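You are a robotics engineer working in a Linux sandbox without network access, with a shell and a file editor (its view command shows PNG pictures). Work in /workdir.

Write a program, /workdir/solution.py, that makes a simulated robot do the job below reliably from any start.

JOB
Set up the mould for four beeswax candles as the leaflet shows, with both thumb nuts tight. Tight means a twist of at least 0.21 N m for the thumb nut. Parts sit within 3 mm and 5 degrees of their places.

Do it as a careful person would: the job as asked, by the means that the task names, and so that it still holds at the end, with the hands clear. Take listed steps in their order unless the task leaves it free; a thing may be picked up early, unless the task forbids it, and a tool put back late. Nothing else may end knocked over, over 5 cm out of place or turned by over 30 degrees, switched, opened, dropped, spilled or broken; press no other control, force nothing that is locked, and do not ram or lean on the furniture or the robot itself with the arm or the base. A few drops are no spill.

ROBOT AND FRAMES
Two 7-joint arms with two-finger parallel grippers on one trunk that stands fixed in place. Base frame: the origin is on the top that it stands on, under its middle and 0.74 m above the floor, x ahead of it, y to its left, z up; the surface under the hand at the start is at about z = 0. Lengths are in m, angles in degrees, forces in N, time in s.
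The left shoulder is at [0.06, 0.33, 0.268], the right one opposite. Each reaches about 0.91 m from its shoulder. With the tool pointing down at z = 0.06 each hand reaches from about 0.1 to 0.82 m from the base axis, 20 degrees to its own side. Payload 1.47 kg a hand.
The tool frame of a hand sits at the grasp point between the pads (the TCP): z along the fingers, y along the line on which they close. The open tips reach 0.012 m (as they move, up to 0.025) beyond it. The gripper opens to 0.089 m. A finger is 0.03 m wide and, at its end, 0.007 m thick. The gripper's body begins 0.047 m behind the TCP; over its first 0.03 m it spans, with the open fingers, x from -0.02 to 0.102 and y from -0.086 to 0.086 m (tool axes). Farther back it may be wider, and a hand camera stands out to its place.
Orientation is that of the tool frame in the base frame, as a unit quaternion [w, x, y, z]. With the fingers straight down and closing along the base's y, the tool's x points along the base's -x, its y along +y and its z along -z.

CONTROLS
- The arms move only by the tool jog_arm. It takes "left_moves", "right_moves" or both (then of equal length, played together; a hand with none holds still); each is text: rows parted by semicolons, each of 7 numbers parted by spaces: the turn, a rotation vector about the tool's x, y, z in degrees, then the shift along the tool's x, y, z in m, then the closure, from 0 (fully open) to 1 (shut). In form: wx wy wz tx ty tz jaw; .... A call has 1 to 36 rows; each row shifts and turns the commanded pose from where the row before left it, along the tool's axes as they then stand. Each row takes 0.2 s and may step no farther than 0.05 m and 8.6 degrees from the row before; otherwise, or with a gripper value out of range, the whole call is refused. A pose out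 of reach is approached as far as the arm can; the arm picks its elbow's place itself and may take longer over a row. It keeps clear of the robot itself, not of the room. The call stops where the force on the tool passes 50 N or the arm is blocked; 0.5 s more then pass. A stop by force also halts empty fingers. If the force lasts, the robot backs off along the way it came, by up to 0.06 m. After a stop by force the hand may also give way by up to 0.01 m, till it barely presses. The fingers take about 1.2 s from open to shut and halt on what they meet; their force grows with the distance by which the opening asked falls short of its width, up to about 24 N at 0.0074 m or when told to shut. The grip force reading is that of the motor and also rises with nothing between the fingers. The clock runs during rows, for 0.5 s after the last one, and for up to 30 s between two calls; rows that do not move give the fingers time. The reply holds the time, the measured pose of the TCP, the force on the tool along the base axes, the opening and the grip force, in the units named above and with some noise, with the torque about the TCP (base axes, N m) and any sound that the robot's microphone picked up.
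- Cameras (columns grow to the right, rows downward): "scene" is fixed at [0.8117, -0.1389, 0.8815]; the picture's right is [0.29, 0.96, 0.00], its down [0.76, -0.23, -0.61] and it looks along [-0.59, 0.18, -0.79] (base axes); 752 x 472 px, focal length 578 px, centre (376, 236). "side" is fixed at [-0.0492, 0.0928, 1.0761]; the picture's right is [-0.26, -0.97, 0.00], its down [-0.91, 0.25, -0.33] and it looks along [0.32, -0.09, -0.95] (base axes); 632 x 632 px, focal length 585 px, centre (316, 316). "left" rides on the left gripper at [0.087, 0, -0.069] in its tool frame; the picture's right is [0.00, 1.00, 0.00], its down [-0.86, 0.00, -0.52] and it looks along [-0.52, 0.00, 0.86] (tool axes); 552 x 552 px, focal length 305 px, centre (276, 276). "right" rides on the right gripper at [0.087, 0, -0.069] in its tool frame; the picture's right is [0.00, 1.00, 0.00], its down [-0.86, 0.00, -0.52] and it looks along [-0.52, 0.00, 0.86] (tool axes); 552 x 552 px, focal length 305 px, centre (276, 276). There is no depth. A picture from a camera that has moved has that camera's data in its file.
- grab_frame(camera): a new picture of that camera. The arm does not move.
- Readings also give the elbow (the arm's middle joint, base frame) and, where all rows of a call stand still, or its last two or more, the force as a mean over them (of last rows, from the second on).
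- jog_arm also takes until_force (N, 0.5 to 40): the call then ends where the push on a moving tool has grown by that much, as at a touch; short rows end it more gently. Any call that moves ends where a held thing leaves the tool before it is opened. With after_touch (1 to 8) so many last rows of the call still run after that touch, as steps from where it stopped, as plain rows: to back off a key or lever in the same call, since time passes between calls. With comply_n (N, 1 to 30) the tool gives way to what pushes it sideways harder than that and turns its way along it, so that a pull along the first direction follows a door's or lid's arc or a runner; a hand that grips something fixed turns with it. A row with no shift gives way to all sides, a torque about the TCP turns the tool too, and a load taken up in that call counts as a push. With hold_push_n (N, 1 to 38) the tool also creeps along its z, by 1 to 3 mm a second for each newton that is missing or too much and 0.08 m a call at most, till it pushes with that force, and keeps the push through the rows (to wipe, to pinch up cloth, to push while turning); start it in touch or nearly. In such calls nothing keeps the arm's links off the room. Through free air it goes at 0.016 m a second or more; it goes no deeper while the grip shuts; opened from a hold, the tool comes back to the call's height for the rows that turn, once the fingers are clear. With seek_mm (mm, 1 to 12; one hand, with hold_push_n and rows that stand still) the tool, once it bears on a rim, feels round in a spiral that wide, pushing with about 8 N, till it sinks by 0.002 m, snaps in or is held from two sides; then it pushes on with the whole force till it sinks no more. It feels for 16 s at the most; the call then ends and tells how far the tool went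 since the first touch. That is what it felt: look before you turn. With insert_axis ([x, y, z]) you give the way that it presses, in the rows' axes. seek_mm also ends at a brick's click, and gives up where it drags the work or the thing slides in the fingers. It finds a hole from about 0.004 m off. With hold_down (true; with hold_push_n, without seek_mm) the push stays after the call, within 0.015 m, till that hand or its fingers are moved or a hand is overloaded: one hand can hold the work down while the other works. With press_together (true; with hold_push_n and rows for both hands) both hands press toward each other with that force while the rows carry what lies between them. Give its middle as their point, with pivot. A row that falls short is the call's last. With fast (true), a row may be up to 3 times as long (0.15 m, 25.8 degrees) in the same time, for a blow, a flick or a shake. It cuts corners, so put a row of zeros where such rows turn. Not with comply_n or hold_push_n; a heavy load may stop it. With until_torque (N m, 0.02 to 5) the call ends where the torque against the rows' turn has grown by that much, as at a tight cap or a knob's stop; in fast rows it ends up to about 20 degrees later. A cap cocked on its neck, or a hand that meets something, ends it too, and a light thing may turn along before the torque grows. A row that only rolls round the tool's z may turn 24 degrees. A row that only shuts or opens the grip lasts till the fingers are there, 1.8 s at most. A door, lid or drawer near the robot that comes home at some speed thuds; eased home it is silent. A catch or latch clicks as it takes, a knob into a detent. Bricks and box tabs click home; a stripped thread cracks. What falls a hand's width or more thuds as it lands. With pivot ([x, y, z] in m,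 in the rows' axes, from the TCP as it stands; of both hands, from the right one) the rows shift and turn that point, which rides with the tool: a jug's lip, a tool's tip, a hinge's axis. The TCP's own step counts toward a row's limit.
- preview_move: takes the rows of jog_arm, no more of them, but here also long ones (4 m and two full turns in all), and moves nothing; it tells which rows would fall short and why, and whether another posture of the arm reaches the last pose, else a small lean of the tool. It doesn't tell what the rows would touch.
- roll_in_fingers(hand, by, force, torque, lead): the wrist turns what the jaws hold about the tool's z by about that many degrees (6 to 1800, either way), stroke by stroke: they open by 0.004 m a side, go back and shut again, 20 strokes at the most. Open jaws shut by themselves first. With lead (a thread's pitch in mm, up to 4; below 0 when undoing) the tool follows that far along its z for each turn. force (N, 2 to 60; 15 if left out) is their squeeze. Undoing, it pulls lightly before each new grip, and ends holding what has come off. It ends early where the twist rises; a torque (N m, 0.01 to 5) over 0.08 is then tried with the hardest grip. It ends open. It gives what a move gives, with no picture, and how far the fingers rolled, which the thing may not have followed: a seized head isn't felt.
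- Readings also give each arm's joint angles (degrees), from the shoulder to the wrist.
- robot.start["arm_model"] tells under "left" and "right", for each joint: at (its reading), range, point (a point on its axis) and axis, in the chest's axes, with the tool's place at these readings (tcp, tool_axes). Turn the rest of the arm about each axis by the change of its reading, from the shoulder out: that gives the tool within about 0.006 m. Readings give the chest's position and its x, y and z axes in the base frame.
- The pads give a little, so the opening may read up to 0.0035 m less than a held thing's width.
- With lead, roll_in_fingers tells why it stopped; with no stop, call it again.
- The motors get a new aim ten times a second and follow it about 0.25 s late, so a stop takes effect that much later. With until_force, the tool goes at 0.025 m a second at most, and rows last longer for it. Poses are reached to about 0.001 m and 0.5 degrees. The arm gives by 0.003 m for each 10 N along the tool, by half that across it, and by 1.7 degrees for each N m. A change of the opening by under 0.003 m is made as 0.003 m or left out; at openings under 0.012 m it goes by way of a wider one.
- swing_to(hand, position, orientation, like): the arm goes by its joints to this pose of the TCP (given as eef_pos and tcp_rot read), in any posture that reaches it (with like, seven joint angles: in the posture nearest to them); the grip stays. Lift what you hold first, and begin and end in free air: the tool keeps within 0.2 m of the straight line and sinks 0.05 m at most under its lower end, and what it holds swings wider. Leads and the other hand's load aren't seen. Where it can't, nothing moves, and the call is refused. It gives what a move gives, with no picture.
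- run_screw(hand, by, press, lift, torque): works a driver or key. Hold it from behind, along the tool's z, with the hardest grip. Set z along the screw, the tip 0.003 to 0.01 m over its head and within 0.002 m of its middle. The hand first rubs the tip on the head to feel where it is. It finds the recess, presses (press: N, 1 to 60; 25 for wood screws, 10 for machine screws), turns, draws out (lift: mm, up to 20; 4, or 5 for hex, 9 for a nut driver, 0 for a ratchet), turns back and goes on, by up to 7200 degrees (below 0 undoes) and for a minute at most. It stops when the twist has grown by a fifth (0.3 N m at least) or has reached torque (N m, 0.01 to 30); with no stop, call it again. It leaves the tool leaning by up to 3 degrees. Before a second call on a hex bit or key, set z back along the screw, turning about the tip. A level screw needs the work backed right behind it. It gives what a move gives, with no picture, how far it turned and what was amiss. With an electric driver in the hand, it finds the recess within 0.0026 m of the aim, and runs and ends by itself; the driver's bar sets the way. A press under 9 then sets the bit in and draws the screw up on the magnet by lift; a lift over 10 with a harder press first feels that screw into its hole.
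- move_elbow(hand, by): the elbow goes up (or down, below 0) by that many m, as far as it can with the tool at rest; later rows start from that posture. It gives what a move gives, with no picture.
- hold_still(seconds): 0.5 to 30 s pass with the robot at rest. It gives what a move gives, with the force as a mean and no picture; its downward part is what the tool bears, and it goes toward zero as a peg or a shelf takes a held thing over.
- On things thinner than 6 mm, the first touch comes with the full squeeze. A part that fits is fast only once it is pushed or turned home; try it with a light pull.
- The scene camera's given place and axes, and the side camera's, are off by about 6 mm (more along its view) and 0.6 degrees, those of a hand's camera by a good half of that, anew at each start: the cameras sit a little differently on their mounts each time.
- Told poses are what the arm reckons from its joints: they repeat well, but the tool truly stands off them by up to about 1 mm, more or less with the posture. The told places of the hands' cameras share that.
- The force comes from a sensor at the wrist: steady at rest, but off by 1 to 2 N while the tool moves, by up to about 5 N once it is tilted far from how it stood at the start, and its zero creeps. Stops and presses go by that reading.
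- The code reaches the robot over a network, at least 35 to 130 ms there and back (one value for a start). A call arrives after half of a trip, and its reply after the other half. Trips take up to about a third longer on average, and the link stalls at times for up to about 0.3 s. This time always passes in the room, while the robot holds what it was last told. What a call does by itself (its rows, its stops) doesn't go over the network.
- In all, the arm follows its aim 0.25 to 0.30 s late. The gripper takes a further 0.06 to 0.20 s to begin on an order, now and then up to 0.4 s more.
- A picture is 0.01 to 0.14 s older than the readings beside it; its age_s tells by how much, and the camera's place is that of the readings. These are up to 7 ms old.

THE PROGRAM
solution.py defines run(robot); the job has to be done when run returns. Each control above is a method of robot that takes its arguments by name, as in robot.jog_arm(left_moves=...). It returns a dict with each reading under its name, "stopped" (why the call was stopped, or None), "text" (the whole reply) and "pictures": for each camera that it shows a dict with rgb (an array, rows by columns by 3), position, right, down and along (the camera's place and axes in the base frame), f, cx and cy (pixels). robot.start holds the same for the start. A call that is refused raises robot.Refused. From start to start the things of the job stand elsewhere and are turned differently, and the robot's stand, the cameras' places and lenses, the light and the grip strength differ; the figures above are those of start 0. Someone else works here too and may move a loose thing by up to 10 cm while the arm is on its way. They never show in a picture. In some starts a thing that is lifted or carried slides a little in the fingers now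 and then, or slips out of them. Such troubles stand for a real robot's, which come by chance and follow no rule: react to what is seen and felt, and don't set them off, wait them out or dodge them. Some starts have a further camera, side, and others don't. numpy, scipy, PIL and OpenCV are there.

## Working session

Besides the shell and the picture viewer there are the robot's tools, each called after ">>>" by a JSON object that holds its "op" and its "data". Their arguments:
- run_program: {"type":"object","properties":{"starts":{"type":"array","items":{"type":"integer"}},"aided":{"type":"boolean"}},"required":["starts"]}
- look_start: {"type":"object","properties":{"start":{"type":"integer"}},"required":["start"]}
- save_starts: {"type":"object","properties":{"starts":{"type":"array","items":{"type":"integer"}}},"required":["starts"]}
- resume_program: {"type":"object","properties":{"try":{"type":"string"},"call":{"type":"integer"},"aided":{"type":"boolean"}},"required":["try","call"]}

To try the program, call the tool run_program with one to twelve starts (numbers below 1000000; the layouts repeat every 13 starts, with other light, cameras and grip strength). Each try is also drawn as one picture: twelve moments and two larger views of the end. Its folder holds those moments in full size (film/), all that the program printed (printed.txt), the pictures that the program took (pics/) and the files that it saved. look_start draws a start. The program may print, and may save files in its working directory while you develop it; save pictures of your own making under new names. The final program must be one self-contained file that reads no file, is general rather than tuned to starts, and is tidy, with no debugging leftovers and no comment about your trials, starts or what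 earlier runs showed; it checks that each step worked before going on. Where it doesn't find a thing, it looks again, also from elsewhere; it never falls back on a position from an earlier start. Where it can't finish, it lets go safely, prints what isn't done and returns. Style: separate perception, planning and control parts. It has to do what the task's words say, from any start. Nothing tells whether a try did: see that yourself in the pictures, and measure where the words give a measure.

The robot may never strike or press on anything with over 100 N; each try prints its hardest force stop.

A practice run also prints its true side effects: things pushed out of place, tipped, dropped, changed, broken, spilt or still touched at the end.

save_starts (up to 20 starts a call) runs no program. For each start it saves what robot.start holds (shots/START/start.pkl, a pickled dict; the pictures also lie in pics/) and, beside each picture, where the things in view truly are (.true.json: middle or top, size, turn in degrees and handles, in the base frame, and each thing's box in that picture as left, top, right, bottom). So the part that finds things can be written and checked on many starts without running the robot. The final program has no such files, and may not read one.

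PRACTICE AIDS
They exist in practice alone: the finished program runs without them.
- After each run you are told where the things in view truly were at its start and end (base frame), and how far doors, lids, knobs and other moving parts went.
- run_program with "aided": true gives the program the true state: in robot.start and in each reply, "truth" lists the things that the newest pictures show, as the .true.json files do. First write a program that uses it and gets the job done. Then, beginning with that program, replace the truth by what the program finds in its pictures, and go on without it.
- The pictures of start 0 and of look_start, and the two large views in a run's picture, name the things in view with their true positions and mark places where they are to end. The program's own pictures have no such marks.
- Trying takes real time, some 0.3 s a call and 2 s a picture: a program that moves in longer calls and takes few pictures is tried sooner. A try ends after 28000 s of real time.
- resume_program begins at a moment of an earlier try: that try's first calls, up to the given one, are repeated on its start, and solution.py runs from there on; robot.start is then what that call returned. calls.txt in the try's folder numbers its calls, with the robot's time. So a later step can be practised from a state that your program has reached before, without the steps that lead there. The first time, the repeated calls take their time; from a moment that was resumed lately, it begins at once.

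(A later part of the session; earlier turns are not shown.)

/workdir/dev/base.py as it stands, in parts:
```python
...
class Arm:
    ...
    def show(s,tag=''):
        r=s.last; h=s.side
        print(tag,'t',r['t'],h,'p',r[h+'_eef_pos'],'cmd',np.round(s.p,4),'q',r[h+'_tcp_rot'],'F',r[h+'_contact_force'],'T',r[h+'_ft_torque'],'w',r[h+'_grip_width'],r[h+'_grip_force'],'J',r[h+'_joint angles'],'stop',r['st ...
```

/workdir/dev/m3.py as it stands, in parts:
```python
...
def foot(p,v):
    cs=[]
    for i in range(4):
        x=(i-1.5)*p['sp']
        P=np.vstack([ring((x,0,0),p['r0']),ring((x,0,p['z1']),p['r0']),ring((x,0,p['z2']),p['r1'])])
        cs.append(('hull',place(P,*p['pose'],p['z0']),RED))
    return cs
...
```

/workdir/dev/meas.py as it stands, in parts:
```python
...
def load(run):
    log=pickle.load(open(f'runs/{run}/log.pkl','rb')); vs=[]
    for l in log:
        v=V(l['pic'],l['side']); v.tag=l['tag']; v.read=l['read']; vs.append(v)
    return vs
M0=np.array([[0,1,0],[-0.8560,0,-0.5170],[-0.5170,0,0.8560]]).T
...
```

View /workdir/v/a.png

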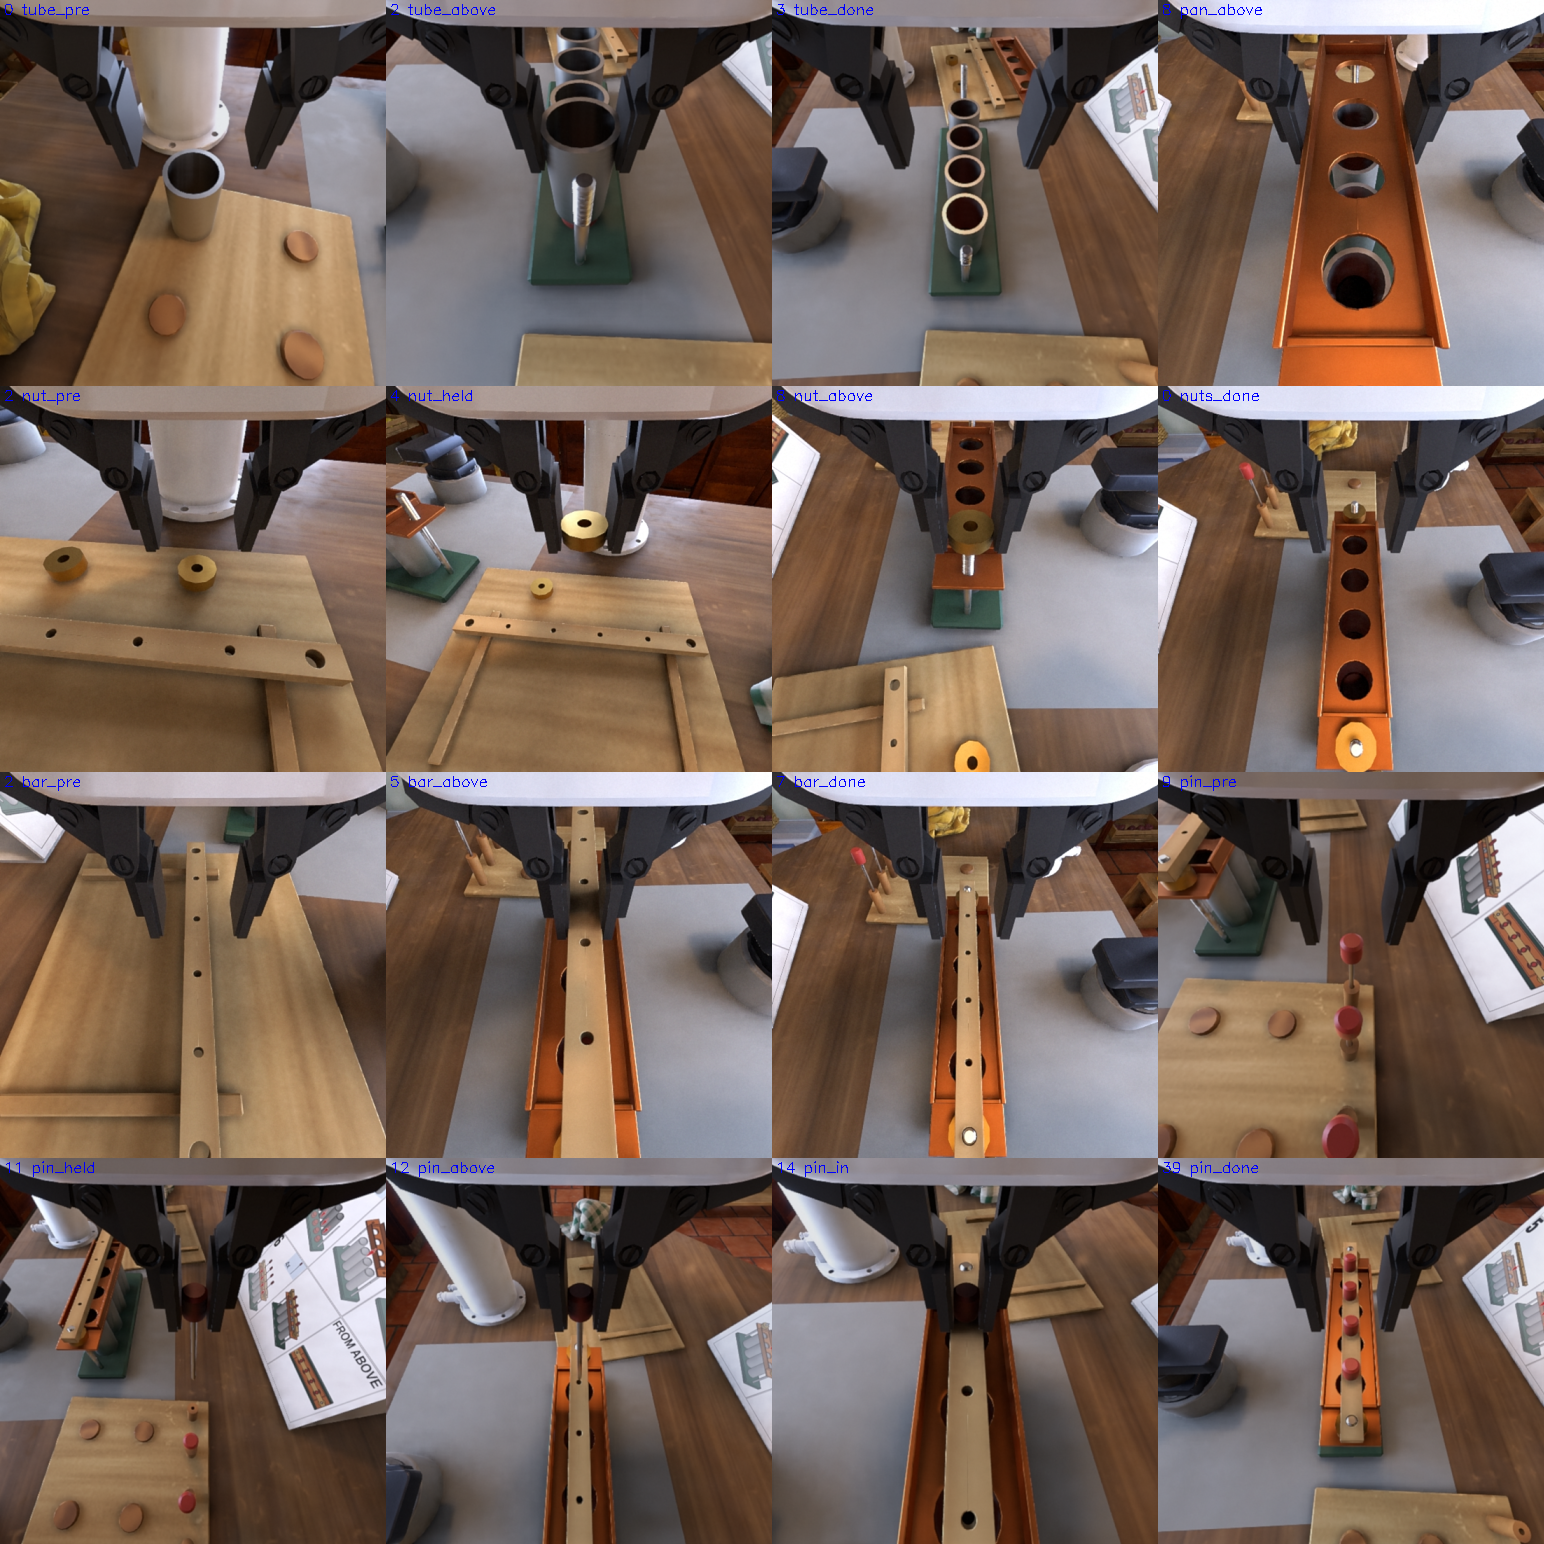

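```bash
cd /workdir; python3 - <<'E'
import sys; sys.path.insert(0,'dev')
from meas import *
import json
def q2R(q): return Rot.from_quat([q[1],q[2],q[3],q[0]]).as_matrix()
for s in range(1,13):
    vs=load(f'022_start{s}')
    out=[]
    for side in('left','right'):
        M=[];O=[]
        for v in vs:
            if v.side!=side: continue
            R=q2R(v.read[side+'_tcp_rot']); M.append(Rot.from_matrix(M0.T@R.T@v.R0).as_rotvec()*1000); O.append((v.R0@M0.T).T@(v.c0-v.read[side+'_eef_pos'])*1000); f=v.f; pp=v.pp; sh=v.rgb.shape
        out.append(f"{np.mean(M,0).round(1)} sd{np.std(M,0).max():.1f} {np.mean(O,0).round(1)} sd{np.std(O,0).max():.2f} f{f} {pp}")
    print(s,*out)
E
python3 - <<'E'
import pickle,numpy as np
for s in range(0,20,1):
    st=pickle.load(open(f'/workdir/shots/{s}/start.pkl','rb'))
    print(s,{k:(round(p['f']),p['rgb'].shape[:2]) for k,p in st['pictures'].items() if k in('left','right')},np.round(st['chest position'],4),np.round(st['chest axes'][0],3),np.round(st['left_eef_pos'],2),np.round(st['right_eef_pos'],2))
E
```

```text
1 [-0.4 -0.5  0.7] sd0.8 [ 86.5   0.3 -69.7] sd0.84 f305.0 [275.5 275.5] [ 0.3 -0.3  0.3] sd0.9 [ 86.8  -0.  -68.7] sd0.25 f305.0 [275.5 275.5]
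2 [-0.   0.7 -0.4] sd1.7 [ 86.9  -0.1 -69.4] sd0.50 f305.0 [275.5 275.5] [ 0.1  0.1 -0.6] sd1.3 [ 86.5  -0.1 -68.9] sd0.25 f305.0 [275.5 275.5]
3 [-0.1 -0.1  1.1] sd0.9 [ 86.8   0.2 -69.5] sd0.69 f305.0 [275.5 275.5] [-0.2 -0.4  0.7] sd1.2 [ 86.7  -0.2 -68.9] sd0.25 f305.0 [275.5 275.5]
4 [-0.9  0.2 -0.2] sd1.6 [ 86.9  -0.1 -69.7] sd0.43 f305.0 [275.5 275.5] [-0.   0.3  0.4] sd1.1 [ 86.6   0.  -68.9] sd0.22 f305.0 [275.5 275.5]
5 [-0.  -0.4  1.5] sd1.6 [ 86.5   0.1 -69.6] sd0.55 f305.0 [275.5 275.5] [ 0.4 -0.3  0.7] sd1.1 [ 86.7  -0.1 -68.9] sd0.26 f305.0 [275.5 275.5]
6 [0.6 0.4 0.3] sd1.4 [ 87.    0.1 -69.5] sd0.64 f305.0 [275.5 275.5] [-0.5 -0.6 -0. ] sd1.8 [ 86.5  -0.2 -69. ] sd0.37 f305.0 [275.5 275.5]
7 [-0.5 -0.4  0.5] sd1.4 [ 86.4   0.2 -69.6] sd0.51 f305.0 [275.5 275.5] [0.4 0.3 0.3] sd1.3 [ 86.7   0.  -68.7] sd0.35 f305.0 [275.5 275.5]
8 [-0.4  0.1 -1.4] sd1.6 [ 86.6   0.5 -69.8] sd0.57 f305.0 [275.5 275.5] [ 0.4  0.8 -1. ] sd0.9 [ 86.9  -0.  -68.7] sd0.33 f305.0 [275.5 275.5]
9 [-0.4 -0.2  0.2] sd1.2 [ 86.8   0.2 -69.6] sd0.63 f305.0 [275.5 275.5] [-0.1  0.5  0.4] sd1.1 [ 86.8  -0.2 -68.9] sd0.35 f305.0 [275.5 275.5]
10 [-0.4 -1.   1. ] sd1.8 [ 86.4  -0.1 -69.6] sd0.62 f305.0 [275.5 275.5] [-0.2 -0.1  1.3] sd1.4 [ 86.7   0.  -68.8] sd0.33 f305.0 [275.5 275.5]
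11 [0.2 0.3 1. ] sd2.0 [ 87.1   0.3 -69.8] sd0.84 f305.0 [275.5 275.5] [ 0.5 -1.5  0.7] sd2.1 [ 86.7  -0.2 -68.7] sd0.39 f305.0 [275.5 275.5]
12 [-0.7  1.6 -2.1] sd1.7 [ 86.4  -0.1 -69.8] sd0.76 f305.0 [275.5 275.5] [-0.   1.4 -2.2] sd1.7 [ 86.7   0.3 -68.7] sd0.26 f305.0 [275.5 275.5]
0 {'right': (305, (552, 552)), 'left': (305, (552, 552))} [-0.000e+00  1.000e-04  2.679e-01] [ 1. -0.  0.] [0.4  0.23 0.28] [ 0.36 -0.15  0.37]
1 {'right': (305, (552, 552)), 'left': (305, (552, 552))} [ 0.000e+00 -1.000e-04  2.678e-01] [ 1. -0.  0.] [0.41 0.21 0.31] [ 0.38 -0.1   0.29]
2 {'right': (305, (552, 552)), 'left': (305, (552, 552))} [-0.000e+00 -1.000e-04  2.679e-01] [ 1. -0.  0.] [0.33 0.21 0.36] [ 0.38 -0.1   0.35]
3 {'right': (305, (552, 552)), 'left': (305, (552, 552))} [-1.000e-04  1.000e-04  2.679e-01] [ 1. -0.  0.] [0.4  0.24 0.32] [ 0.38 -0.1   0.31]
4 {'right': (305, (552, 552)), 'left': (305, (552, 552))} [-0.     0.     0.268] [1. 0. 0.] [0.4  0.23 0.33] [ 0.38 -0.11  0.31]
5 {'right': (305, (552, 552)), 'left': (305, (552, 552))} [-1.000e-04 -1.000e-04  2.679e-01] [ 1. -0.  0.] [0.46 0.27 0.3 ] [ 0.42 -0.19  0.28]
6 {'right': (305, (552, 552)), 'left': (305, (552, 552))} [ 2.000e-04 -0.000e+00  2.679e-01] [ 1. -0.  0.] [0.43 0.17 0.26] [ 0.44 -0.13  0.28]
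7 {'right': (305, (552, 552)), 'left': (305, (552, 552))} [-0.00e+00 -1.00e-04  2.68e-01] [ 1. -0.  0.] [0.43 0.18 0.3 ] [ 0.37 -0.11  0.34]
8 {'right': (305, (552, 552)), 'left': (305, (552, 552))} [-1.000e-04  1.000e-04  2.679e-01] [1. 0. 0.] [0.4  0.23 0.31] [ 0.36 -0.16  0.36]
9 {'right': (305, (552, 552)), 'left': (305, (552, 552))} [ 0.     -0.      0.2678] [1. 0. 0.] [0.35 0.18 0.35] [ 0.38 -0.09  0.34]
10 {'right': (305, (552, 552)), 'left': (305, (552, 552))} [ 0.000e+00 -1.000e-04  2.679e-01] [ 1. -0.  0.] [0.39 0.25 0.32] [ 0.43 -0.16  0.27]
11 {'right': (305, (552, 552)), 'left': (305, (552, 552))} [ 0.    -0.     0.268] [ 1. -0.  0.] [0.41 0.22 0.28] [ 0.38 -0.11  0.3 ]
12 {'right': (305, (552, 552)), 'left': (305, (552, 552))} [-1.00e-04 -1.00e-04  2.68e-01] [ 1. -0.  0.] [0.35 0.19 0.33] [ 0.49 -0.12  0.26]
13 {'right': (305, (552, 552)), 'left': (305, (552, 552))} [0.000e+00 1.000e-04 2.678e-01] [ 1. -0.  0.] [0.35 0.17 0.32] [ 0.43 -0.17  0.3 ]
14 {'right': (305, (552, 552)), 'left': (305, (552, 552))} [ 1.000e-04 -1.000e-04  2.681e-01] [ 1. -0.  0.] [0.46 0.28 0.3 ] [ 0.44 -0.14  0.28]
15 {'right': (305, (552, 552)), 'left': (305, (552, 552))} [0.     0.     0.2681] [ 1. -0.  0.] [0.36 0.16 0.34] [ 0.36 -0.15  0.36]
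16 {'right': (305, (552, 552)), 'left': (305, (552, 552))} [ 0.000e+00 -1.000e-04  2.678e-01] [ 1. -0.  0.] [0.41 0.22 0.33] [ 0.43 -0.17  0.26]
17 {'right': (305, (552, 552)), 'left': (305, (552, 552))} [0.000e+00 1.000e-04 2.679e-01] [ 1. -0.  0.] [0.4  0.24 0.27] [ 0.42 -0.19  0.31]
18 {'right': (305, (552, 552)), 'left': (305, (552, 552))} [-0.      0.      0.2678] [ 1. -0.  0.] [0.42 0.18 0.28] [ 0.36 -0.15  0.31]
19 {'right': (305, (552, 552)), 'left': (305, (552, 552))} [-0.    -0.     0.268] [ 1. -0.  0.] [0.41 0.21 0.31] [ 0.38 -0.1   0.32]
```

```bash
mkdir -p /workdir/src; cd /workdir; cat > src/10_geometry.py <<'E'
"""Sets up the four-candle mould: tubes, pouring pan, thumb nuts, wick bar and wick pins."""
import cv2
import numpy as np
from scipy.ndimage import gaussian_filter1d, maximum_filter
from scipy.spatial.transform import Rotation

# ======================================================================================
# Geometry. Poses are 4 x 4 matrices, lengths are in m and angles in degrees.
# ======================================================================================
MM = 0.001
X, Y, Z = np.eye(3)


def pose_of(position=(0, 0, 0), rotation=np.eye(3)):
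    pose = np.eye(4)
    pose[:3, :3], pose[:3, 3] = rotation, position
    return pose


def shift(x=0.0, y=0.0, z=0.0):
    return pose_of((x, y, z))


def turn(axis, degrees, about=(0, 0, 0)):
    rotation = Rotation.from_rotvec(np.radians(degrees) * np.asarray(axis, float)).as_matrix()
    return pose_of(about - rotation @ about, rotation)


def inverse(pose):
    return pose_of(-pose[:3, :3].T @ pose[:3, 3], pose[:3, :3].T)


def carried(pose, points):
    return np.asarray(points) @ pose[:3, :3].T + pose[:3, 3]


def nudges(steps, about):
    """Poses for rows of (shift, rotation vector in degrees), turning about a point."""
    steps = np.atleast_2d(steps)
    poses = np.tile(np.eye(4), (len(steps), 1, 1))
    poses[:, :3, :3] = Rotation.from_rotvec(np.radians(steps[:, 3:6])).as_matrix()
    poses[:, :3, 3] = steps[:, :3] + about - poses[:, :3, :3] @ about
    return poses


def unit(vectors):
    return vectors / np.maximum(np.linalg.norm(vectors, axis=-1, keepdims=True), 1e-12)


def wrapped(degrees, period=360):
    return (degrees + period / 2) % period - period / 2


def heading(pose):
    return np.degrees(np.arctan2(pose[1, 0], pose[0, 0]))


def angle_between(a, b):
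    return np.degrees(np.arccos(np.clip(unit(a) @ unit(b), -1, 1)))


def rotation_from(a, b):
    """The rotation vector, in a's axes, that turns pose a into pose b."""
    return np.degrees(Rotation.from_matrix(a[:3, :3].T @ b[:3, :3]).as_rotvec())


def distance(a, b):
    return np.linalg.norm(a[:3, 3] - b[:3, 3])


def level_distance(a, b):
    return np.linalg.norm(a[:2, 3] - b[:2, 3])


def raised(pose, by):
    return shift(z=by) @ pose


def at_height(pose, z):
    return raised(pose, z - pose[2, 3])


def hand_down(position, yaw, lean=0.0):
    """A hand pose with the fingers down, leaning away from the hand's camera."""
    return shift(*position) @ turn(Z, yaw) @ turn(Y, 180 - lean)


def hand_yaw(pose):
    return np.degrees(np.arctan2(-pose[0, 1], pose[1, 1]))


def finger_reach(opening):
    """How far the finger tips reach beyond the TCP."""
    return np.sqrt(0.055 ** 2 - (opening / 2 - 0.009) ** 2) - 0.030

E
cat > src/20_shapes.py <<'E'

# ======================================================================================
# The parts. Each has its origin under its middle, z up and x along its length.
# ======================================================================================
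CELLS = (-0.072, -0.024, 0.024, 0.072)
STUDS = (-0.114, 0.114)
FOOT_TOP, TUBE_TOP, PAN_TOP, END_WALL_TOP, STUD_TOP = 0.016, 0.096, 0.100, 0.108, 0.126
NUT_HEIGHT, NUT_PITCH = 0.014, 0.00125
BOARD_TOP, RAIL_TOP = 0.008, 0.016
PIN_SHAFT, PIN_LENGTH = 0.0965, 0.1145


class Shape:
    """The edges of a part, given in mm, with the faces that meet in each."""

    def __init__(self, name):
        self.name = name
        self.rows, self.barrels, self.blocks = [], [], []

    def _add(self, points, tangents, face_a, face_b, outline_only):
        parts = np.broadcast_arrays(points * MM, tangents, face_a, face_b)
        self.rows.append(np.column_stack([*parts, np.full(len(points), outline_only)]))
        return self

    def line(self, a, b, face_a, face_b, outline_only=False):
        a, b = np.array(a, float), np.array(b, float)
        count = max(2, int(np.linalg.norm(b - a) / 5))
        along = (np.arange(count)[:, None] + 0.5) / count
        return self._add(a + along * (b - a), unit(b - a), face_a, face_b, outline_only)

    def ring(self, x, z, radius, slopes, outline_only=False):
        """A level circle between two faces whose normals rise by the given angles."""
        angles = np.linspace(0, 2 * np.pi, int(np.clip(radius * 2.5, 16, 40)), endpoint=False)
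        outward = np.column_stack([np.cos(angles), np.sin(angles), 0 * angles])
        faces = [outward * np.cos(slope) + Z * np.sin(slope) for slope in np.radians(slopes)]
        return self._add(outward * radius + (x, 0, z), np.cross(Z, outward), *faces, outline_only)

    def hole(self, x, bottom, top, radius):
        return self.ring(x, top, radius, (90, 90)).ring(x, bottom, radius, (-90, -90))

    def barrel(self, x, bottom, top, radius):
        self.barrels.append(np.array([x, bottom, top, radius]) * MM)
        return self

    def disc(self, bottom, top, radius):
        self.ring(0, top, radius, (0, 90)).ring(0, bottom, radius, (0, -90))
        return self.barrel(0, bottom, top, radius)

    def block(self, low, high, outline_only=False):
        corners = np.array([low, high], float)
        self.blocks.append(corners * MM)
        for k in range(3):
            i, j = (k + 1) % 3, (k + 2) % 3
            for side_i, side_j in np.ndindex(2, 2):
                ends = corners.copy()
                ends[:, i], ends[:, j] = corners[side_i, i], corners[side_j, j]
                if ends[1, k] - ends[0, k] > 7:
                    faces = np.eye(3)[[i, j]] * [[2 * side_i - 1], [2 * side_j - 1]]
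                    self.line(*ends, *faces, outline_only)
        return self

    def edges(self, eye):
        """Points, tangents and outward directions of the edges seen from the eye."""
        rows = np.vstack(self.rows)
        sight = unit(eye - rows[:, :3])
        facing = [(rows[:, k:k + 3] * sight).sum(1) > 0.03 for k in (6, 9)]
        rows = rows[np.where(rows[:, 12], facing[0] ^ facing[1], facing[0] | facing[1])]
        found = [np.column_stack([rows[:, :6], rows[:, 6:9] + rows[:, 9:12]])]
        for x, bottom, top, radius in self.barrels:
            away = np.hypot(eye[0] - x, eye[1])
            if away < 1.3 * radius:
                continue
            count = max(2, int((top - bottom) / 0.004))
            heights = bottom + (np.arange(count) + 0.5) / count * (top - bottom)
            for side in (-1, 1):
                angle = np.arctan2(eye[1], eye[0] - x) + side * np.arccos(radius / away)
                outward = np.array([np.cos(angle), np.sin(angle), 0])
                points = x * X + radius * outward + heights[:, None] * Z
                found.append(np.column_stack(np.broadcast_arrays(points, Z, outward)))
        found = np.vstack(found)
        found = found[~self._hidden(found[:, :3], eye)]
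        return found[:, :3], found[:, 3:6], found[:, 6:9]

    def _hidden(self, points, eye):
        rays = unit(eye - points) + 1e-9
        hidden = np.zeros(len(points), bool)
        for low, high in self.blocks:
            near, far = (low + 0.1 * MM - points) / rays, (high - 0.1 * MM - points) / rays
            enters, leaves = np.minimum(near, far).max(1), np.maximum(near, far).min(1)
            hidden |= leaves > np.maximum(enters, 0)
        for x, bottom, top, radius in self.barrels:
            with np.errstate(invalid='ignore'):
                offsets, level = points[:, :2] - (x, 0), (rays[:, :2] ** 2).sum(1)
                middle = -(offsets * rays[:, :2]).sum(1) / level
                half = np.sqrt(middle ** 2 - ((offsets ** 2).sum(1) - (0.97 * radius) ** 2) / level)
                ends = (np.array([[bottom + 0.1 * MM], [top - 0.1 * MM]]) - points[:, 2]) / rays[:, 2]
                enters = np.maximum(np.maximum(middle - half, ends.min(0)), 0)
                hidden |= np.minimum(middle + half, ends.max(0)) > enters
        return hidden


def make_plugs():
    shape = Shape('plugs')
    for x in np.array(CELLS) / MM:
        shape.ring(x, 16, 16.4, (0, -90), True).barrel(x, 16, 21.6, 16.4)
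        shape.ring(x, 21.6, 16.4, (0, 37), True).ring(x, 25.1, 13.8, (37, 90), True)
    return shape


def make_foot():
    return Shape('mould foot').block((-130, -40, 0), (130, 40, 16), True)


def make_tube():
    return Shape('tube').disc(0, 80, 20).hole(0, 0, 80, 16.6)


def make_pan():
    shape = Shape('pouring pan').block((-129, -27, 0), (129, 27, 4))
    for x in CELLS + STUDS:
        shape.hole(x / MM, 0, 4, 15 if x in CELLS else 4.5)
    for side in (-1, 1):
        shape.block((-98, side * 25.75 - 1.25, 4), (98, side * 25.75 + 1.25, 17))
        shape.block((side * 96.75 - 1.25, -24.5, 4), (side * 96.75 + 1.25, 24.5, 12))
    return shape


def make_nut():
    return Shape('thumb nut').disc(4, 14, 13.6).ring(0, 14, 4.1, (90, 90))


def make_bar():
    shape = Shape('wick bar').block((-129, -9, 0), (129, 9, 10))
    for x in CELLS + STUDS:
        shape.hole(x / MM, 0, 10, 2.5 if x in CELLS else 4.5)
    return shape


def make_pin():
    shape = Shape('wick pin').barrel(0, 0, 96.5, 1.5).barrel(0, 96.5, 113, 7.4)
    shape.ring(0, 96.5, 7.4, (0, -90), True)
    return shape.ring(0, 113, 7.4, (0, 45), True).ring(0, 114.5, 5.9, (45, 90), True)


PLUGS, FOOT, TUBE, PAN, NUT, BAR, PIN = (
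    make() for make in (make_plugs, make_foot, make_tube, make_pan, make_nut, make_bar, make_pin))

E
cat > src/30_vision.py <<'E'

# ======================================================================================
# Perception: pictures, and the fitting of shapes to their edges
# ======================================================================================
CAMERA_AXES = unit(np.array([[0, 1, 0], [-0.856, 0, -0.517], [-0.517, 0, 0.856]])).T
CAMERA_MOUNT = pose_of((0.0867, 0, -0.069), CAMERA_AXES)
GRIPPER_BODY_ROW = 480
RED = np.array([0.7, -0.7, 0], np.float32)


def sample(image, pixels):
    """Bilinear samples at an array of (column, row) pairs that has two leading axes."""
    pixels = np.asarray(pixels, np.float32)
    return cv2.remap(image, pixels[..., 0], pixels[..., 1], cv2.INTER_LINEAR)


def edge_field(image, faint):
    """Edge directions as (cos, sin) of the doubled normal angle; long at clear edges."""
    image = cv2.GaussianBlur(image, (0, 0), 0.8)
    gx, gy = (cv2.Sobel(image, cv2.CV_32F, *order) / 8 for order in ((1, 0), (0, 1)))
    xx, yy, xy = (gx * gx).sum(2), (gy * gy).sum(2), (gx * gy).sum(2)
    nearby = cv2.GaussianBlur(xx + yy, (0, 0), 2.0)
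    return np.dstack([xx - yy, 2 * xy]) / (0.5 * (xx + yy) + 0.5 * nearby + faint ** 2)[..., None]


class View:
    """A picture of a hand's camera, with the hand's pose and the pixels that its fingers leave free."""

    def __init__(self, picture, tcp, opening, camera):
        left, _, right = np.linalg.svd(np.column_stack([picture[k] for k in ('right', 'down', 'along')]))
        self.hand = pose_of(tcp, left @ right @ CAMERA_AXES.T)
        self.camera = camera
        self.focal = picture['f']
        self.centre = np.array([picture['cx'], picture['cy']]) - 0.5
        self.image = picture['rgb'].astype(np.float32)
        self.tones = np.log(self.image + 12)
        self.free = self._free_pixels(opening)
        self.field = edge_field(self.tones, 0.03) * self.free[..., None]

    def _free_pixels(self, opening):
        free = np.zeros(self.image.shape[:2], np.uint8)
        free[3:GRIPPER_BODY_ROW, 3:-3] = 1
        inner, tip = opening / 2 - 0.0003, finger_reach(opening) + 0.001
        pad = [(0.009, inner, tip), (0.009, inner + 0.008, tip), (0.016, inner + 0.015, tip - 0.014),
               (0.016, inner, tip - 0.02), (0.016, inner, tip - 0.05), (0.016, inner + 0.02, tip - 0.05)]
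        link = [(0.017, inner + 0.002, tip - 0.036), (0.017, inner + 0.024, tip - 0.03),
                (0.021, 0.009, -0.047), (0.021, 0.075, -0.047)]
        for corners in (pad, link):
            for side in (-1, 1):
                points = np.vstack([np.array(corners) * (x, side, 1) for x in (-1, 1)])
                pixels = self.pixels(carried(inverse(self.camera.mount), points))
                cv2.fillConvexPoly(free, cv2.convexHull(np.rint(pixels).astype(np.int32)), 0)
        return free.astype(np.float32)

    @property
    def eye(self):
        return self.hand @ self.camera.mount

    def from_hand(self):
        """The same picture with the hand's frame in place of the base frame."""
        view = object.__new__(View)
        view.__dict__.update(self.__dict__, hand=np.eye(4))
        return view

    def pixels(self, camera_points):
        return camera_points[..., :2] / np.maximum(camera_points[..., 2:], 0.005) * self.focal + self.centre

    def project(self, points):
        return self.pixels(carried(inverse(self.eye), points))

    def shows(self, pixels):
        return sample(self.free, pixels[None])[0] > 0.99

    def outline(self, shape, pose):
        """The shape's visible edge points in its own frame, their pixels and outward normals."""
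        relative = inverse(self.eye) @ pose
        points, tangents, outward = shape.edges(inverse(relative)[:3, 3])
        pixels, ahead, outside = (self.pixels(carried(relative, points + 1e-4 * step))
                                  for step in (0, tangents, outward))
        normals = unit((ahead - pixels)[:, ::-1] * (1, -1))
        normals *= np.where((normals * (outside - pixels)).sum(1) < 0, -1, 1)[:, None]
        return points, pixels, normals

    def nearest_edges(self, pixels, normals, reach, tint=None):
        """Where the picture's edges cross the normals, and which of them were found."""
        steps = np.arange(-reach - 2, reach + 2.01, 0.25)
        lines = pixels[:, None] + steps[:, None] * normals[:, None]
        across = normals[:, None, ::-1] * (0.8, -0.8)
        profiles = sum(sample(self.image, lines + k * across) for k in (-1, 0, 1)) / 3
        slopes = 4 * gaussian_filter1d(profiles, 2.5, axis=1, order=1, mode='nearest')
        slopes = np.linalg.norm(slopes, axis=2) if tint is None else np.maximum(-slopes @ tint, 0)
        peaks = (slopes == maximum_filter(slopes, (1, 3))) & (np.abs(steps) <= reach)
        best = np.clip((peaks * slopes * np.exp(-0.6 * (steps / reach) ** 2)).argmax(1), 1, len(steps) - 2)
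        rows = np.arange(len(pixels))
        before, peak, after = (slopes[rows, best + k] for k in (-1, 0, 1))
        offsets = steps[best] + np.clip((before - after) / np.minimum(before - 2 * peak + after, -1e-6), -2, 2) / 8
        edges = pixels + offsets[:, None] * normals
        return edges, peaks[rows, best] & (peak > 2.5) & self.shows(edges)


class Camera:
    """Where a hand's camera sits in the tool frame."""

    def __init__(self):
        self.mount = CAMERA_MOUNT


def agreement(shape, pose, views, trials=None, blur=0):
    """How well the pictures' edges bear out the shape at each trial pose near the given one."""
    poses = pose[None] if trials is None else trials
    total, count = np.zeros(len(poses)), 0
    for view in views:
        points, pixels, normals = view.outline(shape, pose)
        shown = np.flatnonzero(view.shows(pixels)) if len(points) else []
        if len(shown) < 8:
            continue
        if trials is not None:
            shown = shown[np.linspace(0, len(shown) - 1, min(len(shown), 160)).astype(int)]
        points, (nx, ny) = points[shown], normals[shown].T
        relative = (inverse(view.eye) @ poses).astype(np.float32)
        placed = points.astype(np.float32) @ relative[:, :3, :3].transpose(0, 2, 1) + relative[:, None, :3, 3]
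        field = cv2.GaussianBlur(view.field, (0, 0), blur) if blur else view.field
        found = sample(field, view.pixels(placed))
        total += found[..., 0] @ (nx * nx - ny * ny) + found[..., 1] @ (2 * nx * ny)
        count += len(points)
    scores = total / max(count, 1)
    return scores[0] if trials is None else scores


def search(shape, pose, views, spans, about=None):
    """The pose within the spans (three shifts, three turns) that agrees best with the pictures."""
    about = pose[:3, 3] if about is None else about
    spans, random = np.array(spans, float), np.random.default_rng(0)
    steps = random.uniform(-1, 1, (4000, 6)) * spans
    steps[:500] *= np.linspace(0, 0.5, 500)[:, None]
    for blur, spread in ((1.5, 0.12), (0.8, 0.05), (0, 0.02), (0, 0)):
        best = steps[np.argsort(-agreement(shape, pose, views, nudges(steps, about) @ pose, blur))[:40]]
        steps = np.clip(np.repeat(best, 30, 0) + random.normal(size=(1200, 6)) * spans * spread, -spans, spans)
        steps[:40] = best
    return nudges(best[0], about)[0] @ pose


def match_edges(shape, placed, leeway, views, reaches, tint=None):
    """Robust least squares on the edges; placed(x, view) is the shape's pose in the camera's frame."""
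    leeway = np.array(leeway, float)
    x = np.zeros(len(leeway))
    for reach in reaches:
        matches = []
        for view in views:
            points, pixels, normals = view.outline(shape, view.eye @ placed(x * leeway, view))
            if len(points):
                edges, found = view.nearest_edges(pixels, normals, reach, tint)
                matches.append((view, points[found], edges[found], normals[found]))

        def misses(x):
            return np.concatenate([[]] + [
                ((view.pixels(carried(placed(x * leeway, view), points)) - edges) * normals).sum(1)
                for view, points, edges, normals in matches])

        slopes = np.column_stack([(misses(x + 1e-3 * step) - misses(x)) / 1e-3 for step in np.eye(len(x))])
        for _ in range(5):
            errors = misses(x)
            weighted = slopes.T / (1 + (errors / (0.2 * reach)) ** 2)
            x = x - np.linalg.solve(weighted @ slopes + np.eye(len(x)), weighted @ errors + x)
    return x * leeway


def refine(shape, pose, views, leeway, about=None, reaches=(2.5, 1.5, 1.5), tint=None):
    """The pose, moved to fit the edges; the leeway (three shifts, three turns) is its doubt."""
    about = pose[:3, 3] if about is None else about
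    step = match_edges(shape, lambda x, view: inverse(view.eye) @ nudges(x, about)[0] @ pose,
                       leeway, views, reaches, tint)
    return nudges(step, about)[0] @ pose


def calibrate(camera, foot, views):
    """Corrects the camera's mount from views of the plugs from all sides; returns the foot's pose."""
    def placed(x, view):
        return inverse(view.eye @ nudges(x[6:], np.zeros(3))[0]) @ foot @ nudges(x[:6], np.zeros(3))[0]

    leeway = [0.02, 0.02, 0.0002, 0, 0, 5] + [0.005] * 3 + [1] * 3
    x = match_edges(PLUGS, placed, leeway, views, (14, 10, 6, 3, 2, 2), RED)
    camera.mount = camera.mount @ nudges(x[6:], np.zeros(3))[0]
    return foot @ nudges(x[:6], np.zeros(3))[0]

E
cat > dev/lib.py <<'E'
import glob,pickle,json,sys
for _f in sorted(glob.glob('/workdir/src/[1-4]*.py')): exec(compile(open(_f).read(),_f,'exec'))
np.set_printoptions(precision=3,suppress=True,linewidth=200)
def load(run,cams=None,idx=None):
    cams=cams or {'left':Camera(),'right':Camera()}; vs=[]
    for k,l in enumerate(pickle.load(open(f'/workdir/runs/{run}/log.pkl','rb'))):
        if idx is not None and k not in idx: continue
        s=l['side']; v=View(l['pic'],l['read'][s+'_eef_pos'],l['read'][s+'_grip_width'],cams[s]); v.side=s; v.tag=l['tag']; v.read=l['read']; v.k=k; v.told=np.array(l['pic']['position']); vs.append(v)
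    return vs,cams
def truth(s):
    T={}
    for t in json.load(open(f'/workdir/shots/{s}/pics/000_scene.true.json'))['things']:
        T.setdefault(t['name'],[]).append(shift(t['centre'][0],t['centre'][1],t['foot_top_z'][0])@turn(Z,t['yaw']))
    return T
def show(items,out='/workdir/v/a.png',sc=1,cols=3,crop=None,mask=False):
    ims=[]
    for v,sp in items:
        im=v.image[...,::-1].copy()
        if mask: im[v.free<0.5]=im[v.free<0.5]*0.7+(70,0,0)
        im=cv2.resize(np.clip(im,0,255).astype(np.uint8),None,fx=sc,fy=sc,interpolation=cv2.INTER_CUBIC if sc>=1 else cv2.INTER_AREA); al=[]
        for s,p in sp:
            _,px,_=v.outline(s,p)
            if not len(px): continue
            px=px[v.shows(px)]; al.append(px)
            for q in px: cv2.circle(im,tuple(((q+0.5)*sc*4-2).astype(int)),3,(0,255,255),-1,cv2.LINE_AA,2)
        if crop:
            al=np.concatenate(al) if al and sum(map(len,al)) else np.array([[276,276]])
            c=(np.clip((al.min(0)+al.max(0))/2,crop/2+1,551-crop/2)*sc).astype(int); h=int(crop*sc/2)
            im=im[c[1]-h:c[1]+h,c[0]-h:c[0]+h]
        im=im[::-1,::-1].copy(); cv2.putText(im,f"{getattr(v,'k','')} {getattr(v,'tag','')}",(3,12),0,0.45,(0,255,0),1); ims.append(im)
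    while len(ims)%cols: ims.append(ims[0]*0)
    cv2.imwrite(out,np.vstack([np.hstack(ims[i:i+cols]) for i in range(0,len(ims),cols)]))
def fmt(p): return f"({p[0,3]*1000:.1f},{p[1,3]*1000:.1f},{p[2,3]*1000:.1f} y{heading(p):.2f})"
def mnt(c): return np.r_[(inverse(CAMERA_MOUNT)@c.mount)[:3,3]*1000,rotation_from(CAMERA_MOUNT,c.mount)].round(2)
E
cat > dev/p1.py <<'E'
exec(open('/workdir/dev/lib.py').read())
import time
for s in range(1,13):
    vs,cams=load(f'022_start{s}'); T=truth(s); o=[]
    for side in ('right','left'):
        fv=[v for v in vs if v.side==side and v.tag=='foot']
        t=time.time(); foot=calibrate(cams[side],T['mould foot'][0],fv)
        each=np.array([(refine(PLUGS,foot,[v],[.01,.01,0,0,0,3],tint=RED)[:2,3]-foot[:2,3])*1000 for v in vs if v.side==side and (v.tag=='foot')])
        o.append(f"{fmt(foot)} {mnt(cams[side])} sd{each.std(0).round(2)}")
    print(s,fmt(T['mould foot'][0]),*o)
vs,c=load('005_start0')
show([(v,[]) for v in vs],sc=0.7,mask=True)
E
python3 dev/p1.py
```

```text
1 (228.0,31.0,0.0 y-93.00) (227.7,30.7,0.0 y-93.47) [ 2.28  1.82  6.76  0.35 -0.49 -0.06] sd[0.07 0.12] (227.3,31.7,-0.0 y-92.71) [-2.75  2.5   0.41  0.42 -0.05 -0.73] sd[0.09 0.15]
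2 (224.0,20.0,0.0 y-93.00) (224.5,20.0,-0.0 y-93.15) [ 1.52  4.7  -4.07  1.22 -0.17  0.32] sd[0.11 0.09] (223.5,20.1,0.0 y-92.81) [ 4.45  1.72  2.23  0.05 -0.04 -0.11] sd[0.06 0.03]
3 (215.0,25.0,0.0 y-100.00) (215.2,24.2,-0.0 y-99.63) [ 2.14  3.58 -7.    0.17 -0.21 -0.38] sd[0.13 0.08] (214.5,25.6,-0.0 y-99.37) [-0.82  1.67 -7.2   0.02  0.   -0.27] sd[0.04 0.03]
4 (202.0,24.0,0.0 y-90.00) (202.0,23.5,-0.0 y-90.37) [ 0.09 -0.15 -1.4   0.08  0.29  0.04] sd[0.1  0.06] (202.0,23.7,0.0 y-90.61) [ 0.03 -4.63  7.89 -0.56 -0.24  0.36] sd[0.08 0.04]
5 (204.0,29.0,0.0 y-91.00) (203.9,30.0,0.0 y-91.54) [0.85 0.64 2.05 0.26 0.22 0.13] sd[0.07 0.14] (203.7,29.2,-0.0 y-91.66) [ 0.25  1.06 -1.26 -0.4  -0.23  0.17] sd[0.09 0.03]
6 (208.0,29.0,0.0 y-98.00) (208.5,29.2,-0.0 y-97.54) [-0.87 -0.89 -7.55 -0.01 -0.07 -0.03] sd[0.03 0.06] (208.7,30.0,0.0 y-97.60) [ 0.96 -1.16 -1.39 -0.03 -0.2  -0.64] sd[0.09 0.07]
7 (217.0,25.0,0.0 y-87.00) (216.0,25.4,-0.0 y-86.62) [-4.25 -2.91 -6.49  0.49  0.32  0.11] sd[0.06 0.04] (215.7,26.0,0.0 y-86.59) [-1.47  0.89  0.83  0.28  0.57 -0.37] sd[0.15 0.05]
8 (217.0,24.0,0.0 y-89.00) (218.2,22.3,-0.0 y-89.26) [-1.43  0.21 -2.64  0.21 -0.06  0.29] sd[0.14 0.07] (216.5,24.2,0.0 y-89.09) [-2.06 -2.43  5.23 -0.05  0.02 -0.08] sd[0.04 0.03]
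9 (230.0,23.0,0.0 y-81.00) (229.1,23.4,0.0 y-80.59) [-0.53 -0.27  5.45  0.01  0.48 -0.4 ] sd[0.08 0.1 ] (229.7,23.3,0.0 y-80.71) [-0.42  0.56  3.69  0.35  0.23 -0.12] sd[0.09 0.06]
10 (229.0,20.0,0.0 y-92.00) (229.0,20.1,0.0 y-91.92) [ 0.53 -0.08  6.05 -0.12  0.12 -0.1 ] sd[0.04 0.04] (228.9,19.3,0.0 y-91.78) [ 4.52 -3.02  8.35  0.49  0.15 -0.16] sd[0.08 0.22]
11 (218.0,33.0,0.0 y-90.00) (217.8,33.2,0.0 y-90.08) [-1.28  1.16  2.91  0.43 -0.27  0.24] sd[0.09 0.09] (218.2,34.2,-0.0 y-89.62) [ 3.25 -0.51 -2.42 -0.14  0.09 -0.67] sd[0.05 0.09]
12 (215.0,19.0,0.0 y-86.00) (215.1,19.6,-0.0 y-85.94) [ 3.41  1.41 -1.64  0.13 -0.25  0.11] sd[0.05 0.06] (215.1,19.5,-0.0 y-85.66) [ 4.09 -3.08 -1.94  0.65 -0.06 -0.02] sd[0.09 0.08]
```

View /workdir/v/a.png

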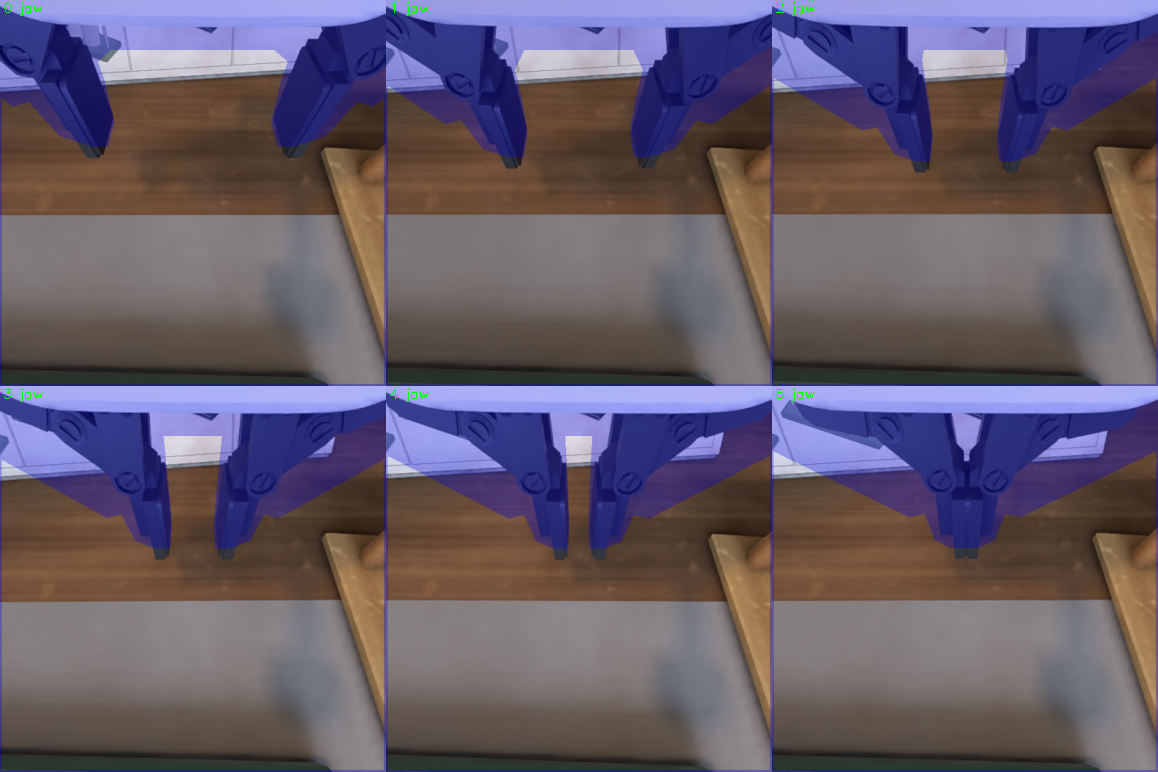

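```bash
cd /workdir; python3 - <<'E'
import re
s=open('src/30_vision.py').read()
s=s.replace("""        pad = [(0.009, inner, tip), (0.009, inner + 0.008, tip), (0.016, inner + 0.015, tip - 0.014),
               (0.016, inner, tip - 0.02), (0.016, inner, tip - 0.05), (0.016, inner + 0.02, tip - 0.05)]
        link = [(0.017, inner + 0.002, tip - 0.036), (0.017, inner + 0.024, tip - 0.03),
                (0.021, 0.009, -0.047), (0.021, 0.075, -0.047)]
""","""        pad = [(0.015, inner, tip), (0.015, inner + 0.008, tip), (0.015, inner + 0.014, tip - 0.012),
               (0.015, inner, tip - 0.05), (0.015, inner + 0.017, tip - 0.05)]
        link = [(0.016, inner + 0.002, tip - 0.036), (0.016, inner + 0.021, tip - 0.03),
                (0.02, 0.009, -0.047), (0.02, inner / 2 + 0.05, -0.047)]
""").replace("GRIPPER_BODY_ROW = 480","GRIPPER_BODY_ROW = 475")
open('src/30_vision.py','w').write(s)
E
cat > dev/p2.py <<'E'
exec(open('/workdir/dev/lib.py').read())
def col(v,P):
    px=v.project(P); ok=v.shows(px)
    if ok.sum()<1: return np.full(3,np.nan)
    t=np.median(sample(v.tones,px[ok][None])[0],0); return np.array([t[0]-t[1],t[1]-t[2],t[1]])
def circ(r,z): a=np.arange(12)/12*2*np.pi; return np.c_[r*np.cos(a),r*np.sin(a),0*a+z]*MM
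def lin(y,z,l=90): x=np.linspace(-l,l,20); return np.c_[x,0*x+y,0*x+z]*MM
CAL={}
D={}
for s in range(1,13):
    vs,cams=load(f'022_start{s}'); T=truth(s)
    for side in ('right','left'):
        fv=[v for v in vs if v.side==side and v.tag=='foot']
        foot=calibrate(cams[side],T['mould foot'][0],fv); CAL[s,side]=(cams[side].mount,foot)
        for v in fv:
            for k,P in (('plug',circ(8,25)+(0.024,0,0)),('foot',lin(28,16)),('mat',lin(70,0))): D.setdefault(k,[]).append(col(v,carried(foot,P)))
    for v in vs:
        if v.tag!='board': continue
        L=[('wick pin','pin',circ(3,114)),('mould tube','rim',circ(18.3,80)),('mould tube','bore',circ(8,80)),('mould tube board','board',circ(15,8))] if v.side=='right' else [('pouring pan','pan',lin(20,4)),('wick bar','bar',lin(5,10)),('thumb nut','nut',circ(9,14)),('thumb nut','nuthole',circ(1,14)),('thumb nut','board2',circ(30,0))]
        for n,k,P in L:
            for p in T[n]: D.setdefault(k,[]).append(col(v,carried(p,P)))
        D.setdefault('table',[]).append(col(v,circ(15,0)+(0.42,0.3*np.sign(v.hand[1,3]),0)))
pickle.dump(CAL,open('dev/cal.pkl','wb'))
for k,a in D.items():
    a=np.array(a); print(f'{k:8}','rg',np.nanpercentile(a[:,0],[0,10,50,90,100]),'gb',np.nanpercentile(a[:,1],[0,10,50,90,100]),'g',np.nanpercentile(a[:,2],[0,50,100]))
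E
python3 dev/p2.py
```

```text
plug     rg [0.642 0.718 0.795 0.845 0.912] gb [0.046 0.088 0.152 0.19  0.214] g [3.757 4.171 4.576]
foot     rg [-0.315 -0.263 -0.193 -0.118 -0.021] gb [0.073 0.121 0.16  0.211 0.243] g [3.962 4.322 4.665]
mat      rg [-0.055 -0.01   0.034  0.093  0.151] gb [-0.064 -0.038 -0.012  0.053  0.085] g [4.387 4.727 5.078]
pin      rg [0.696 0.802 0.931 1.032 1.081] gb [0.073 0.121 0.166 0.199 0.24 ] g [3.828 4.228 4.685]
rim      rg [-0.047  0.026  0.107  0.169  0.203] gb [-0.072 -0.023  0.083  0.17   0.239] g [4.768 5.238 5.556]
bore     rg [0.128 0.184 0.311 0.394 0.512] gb [0.047 0.14  0.368 0.487 0.539] g [3.103 3.515 3.84 ]
board    rg [0.133 0.173 0.228 0.251 0.301] gb [0.294 0.305 0.351 0.368 0.384] g [4.757 5.    5.16 ]
table    rg [0.245 0.29  0.341 0.38  0.531] gb [0.255 0.275 0.333 0.389 0.407] g [3.912 4.255 4.522]
pan      rg [0.679 0.689 0.723 0.748 0.777] gb [0.712 0.74  0.783 0.835 0.857] g [3.755 4.041 4.3  ]
bar      rg [0.18  0.19  0.221 0.24  0.25 ] gb [0.286 0.303 0.313 0.328 0.344] g [4.708 4.931 5.077]
nut      rg [0.224 0.264 0.336 0.385 0.421] gb [0.614 0.636 0.697 0.763 0.797] g [4.286 4.687 5.093]
nuthole  rg [0.254 0.395 0.475 0.553 0.624] gb [0.144 0.524 0.874 1.14  1.195] g [2.656 3.553 4.176]
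board2   rg [0.179 0.196 0.23  0.252 0.273] gb [0.288 0.301 0.341 0.37  0.4  ] g [4.574 4.894 5.183]
```

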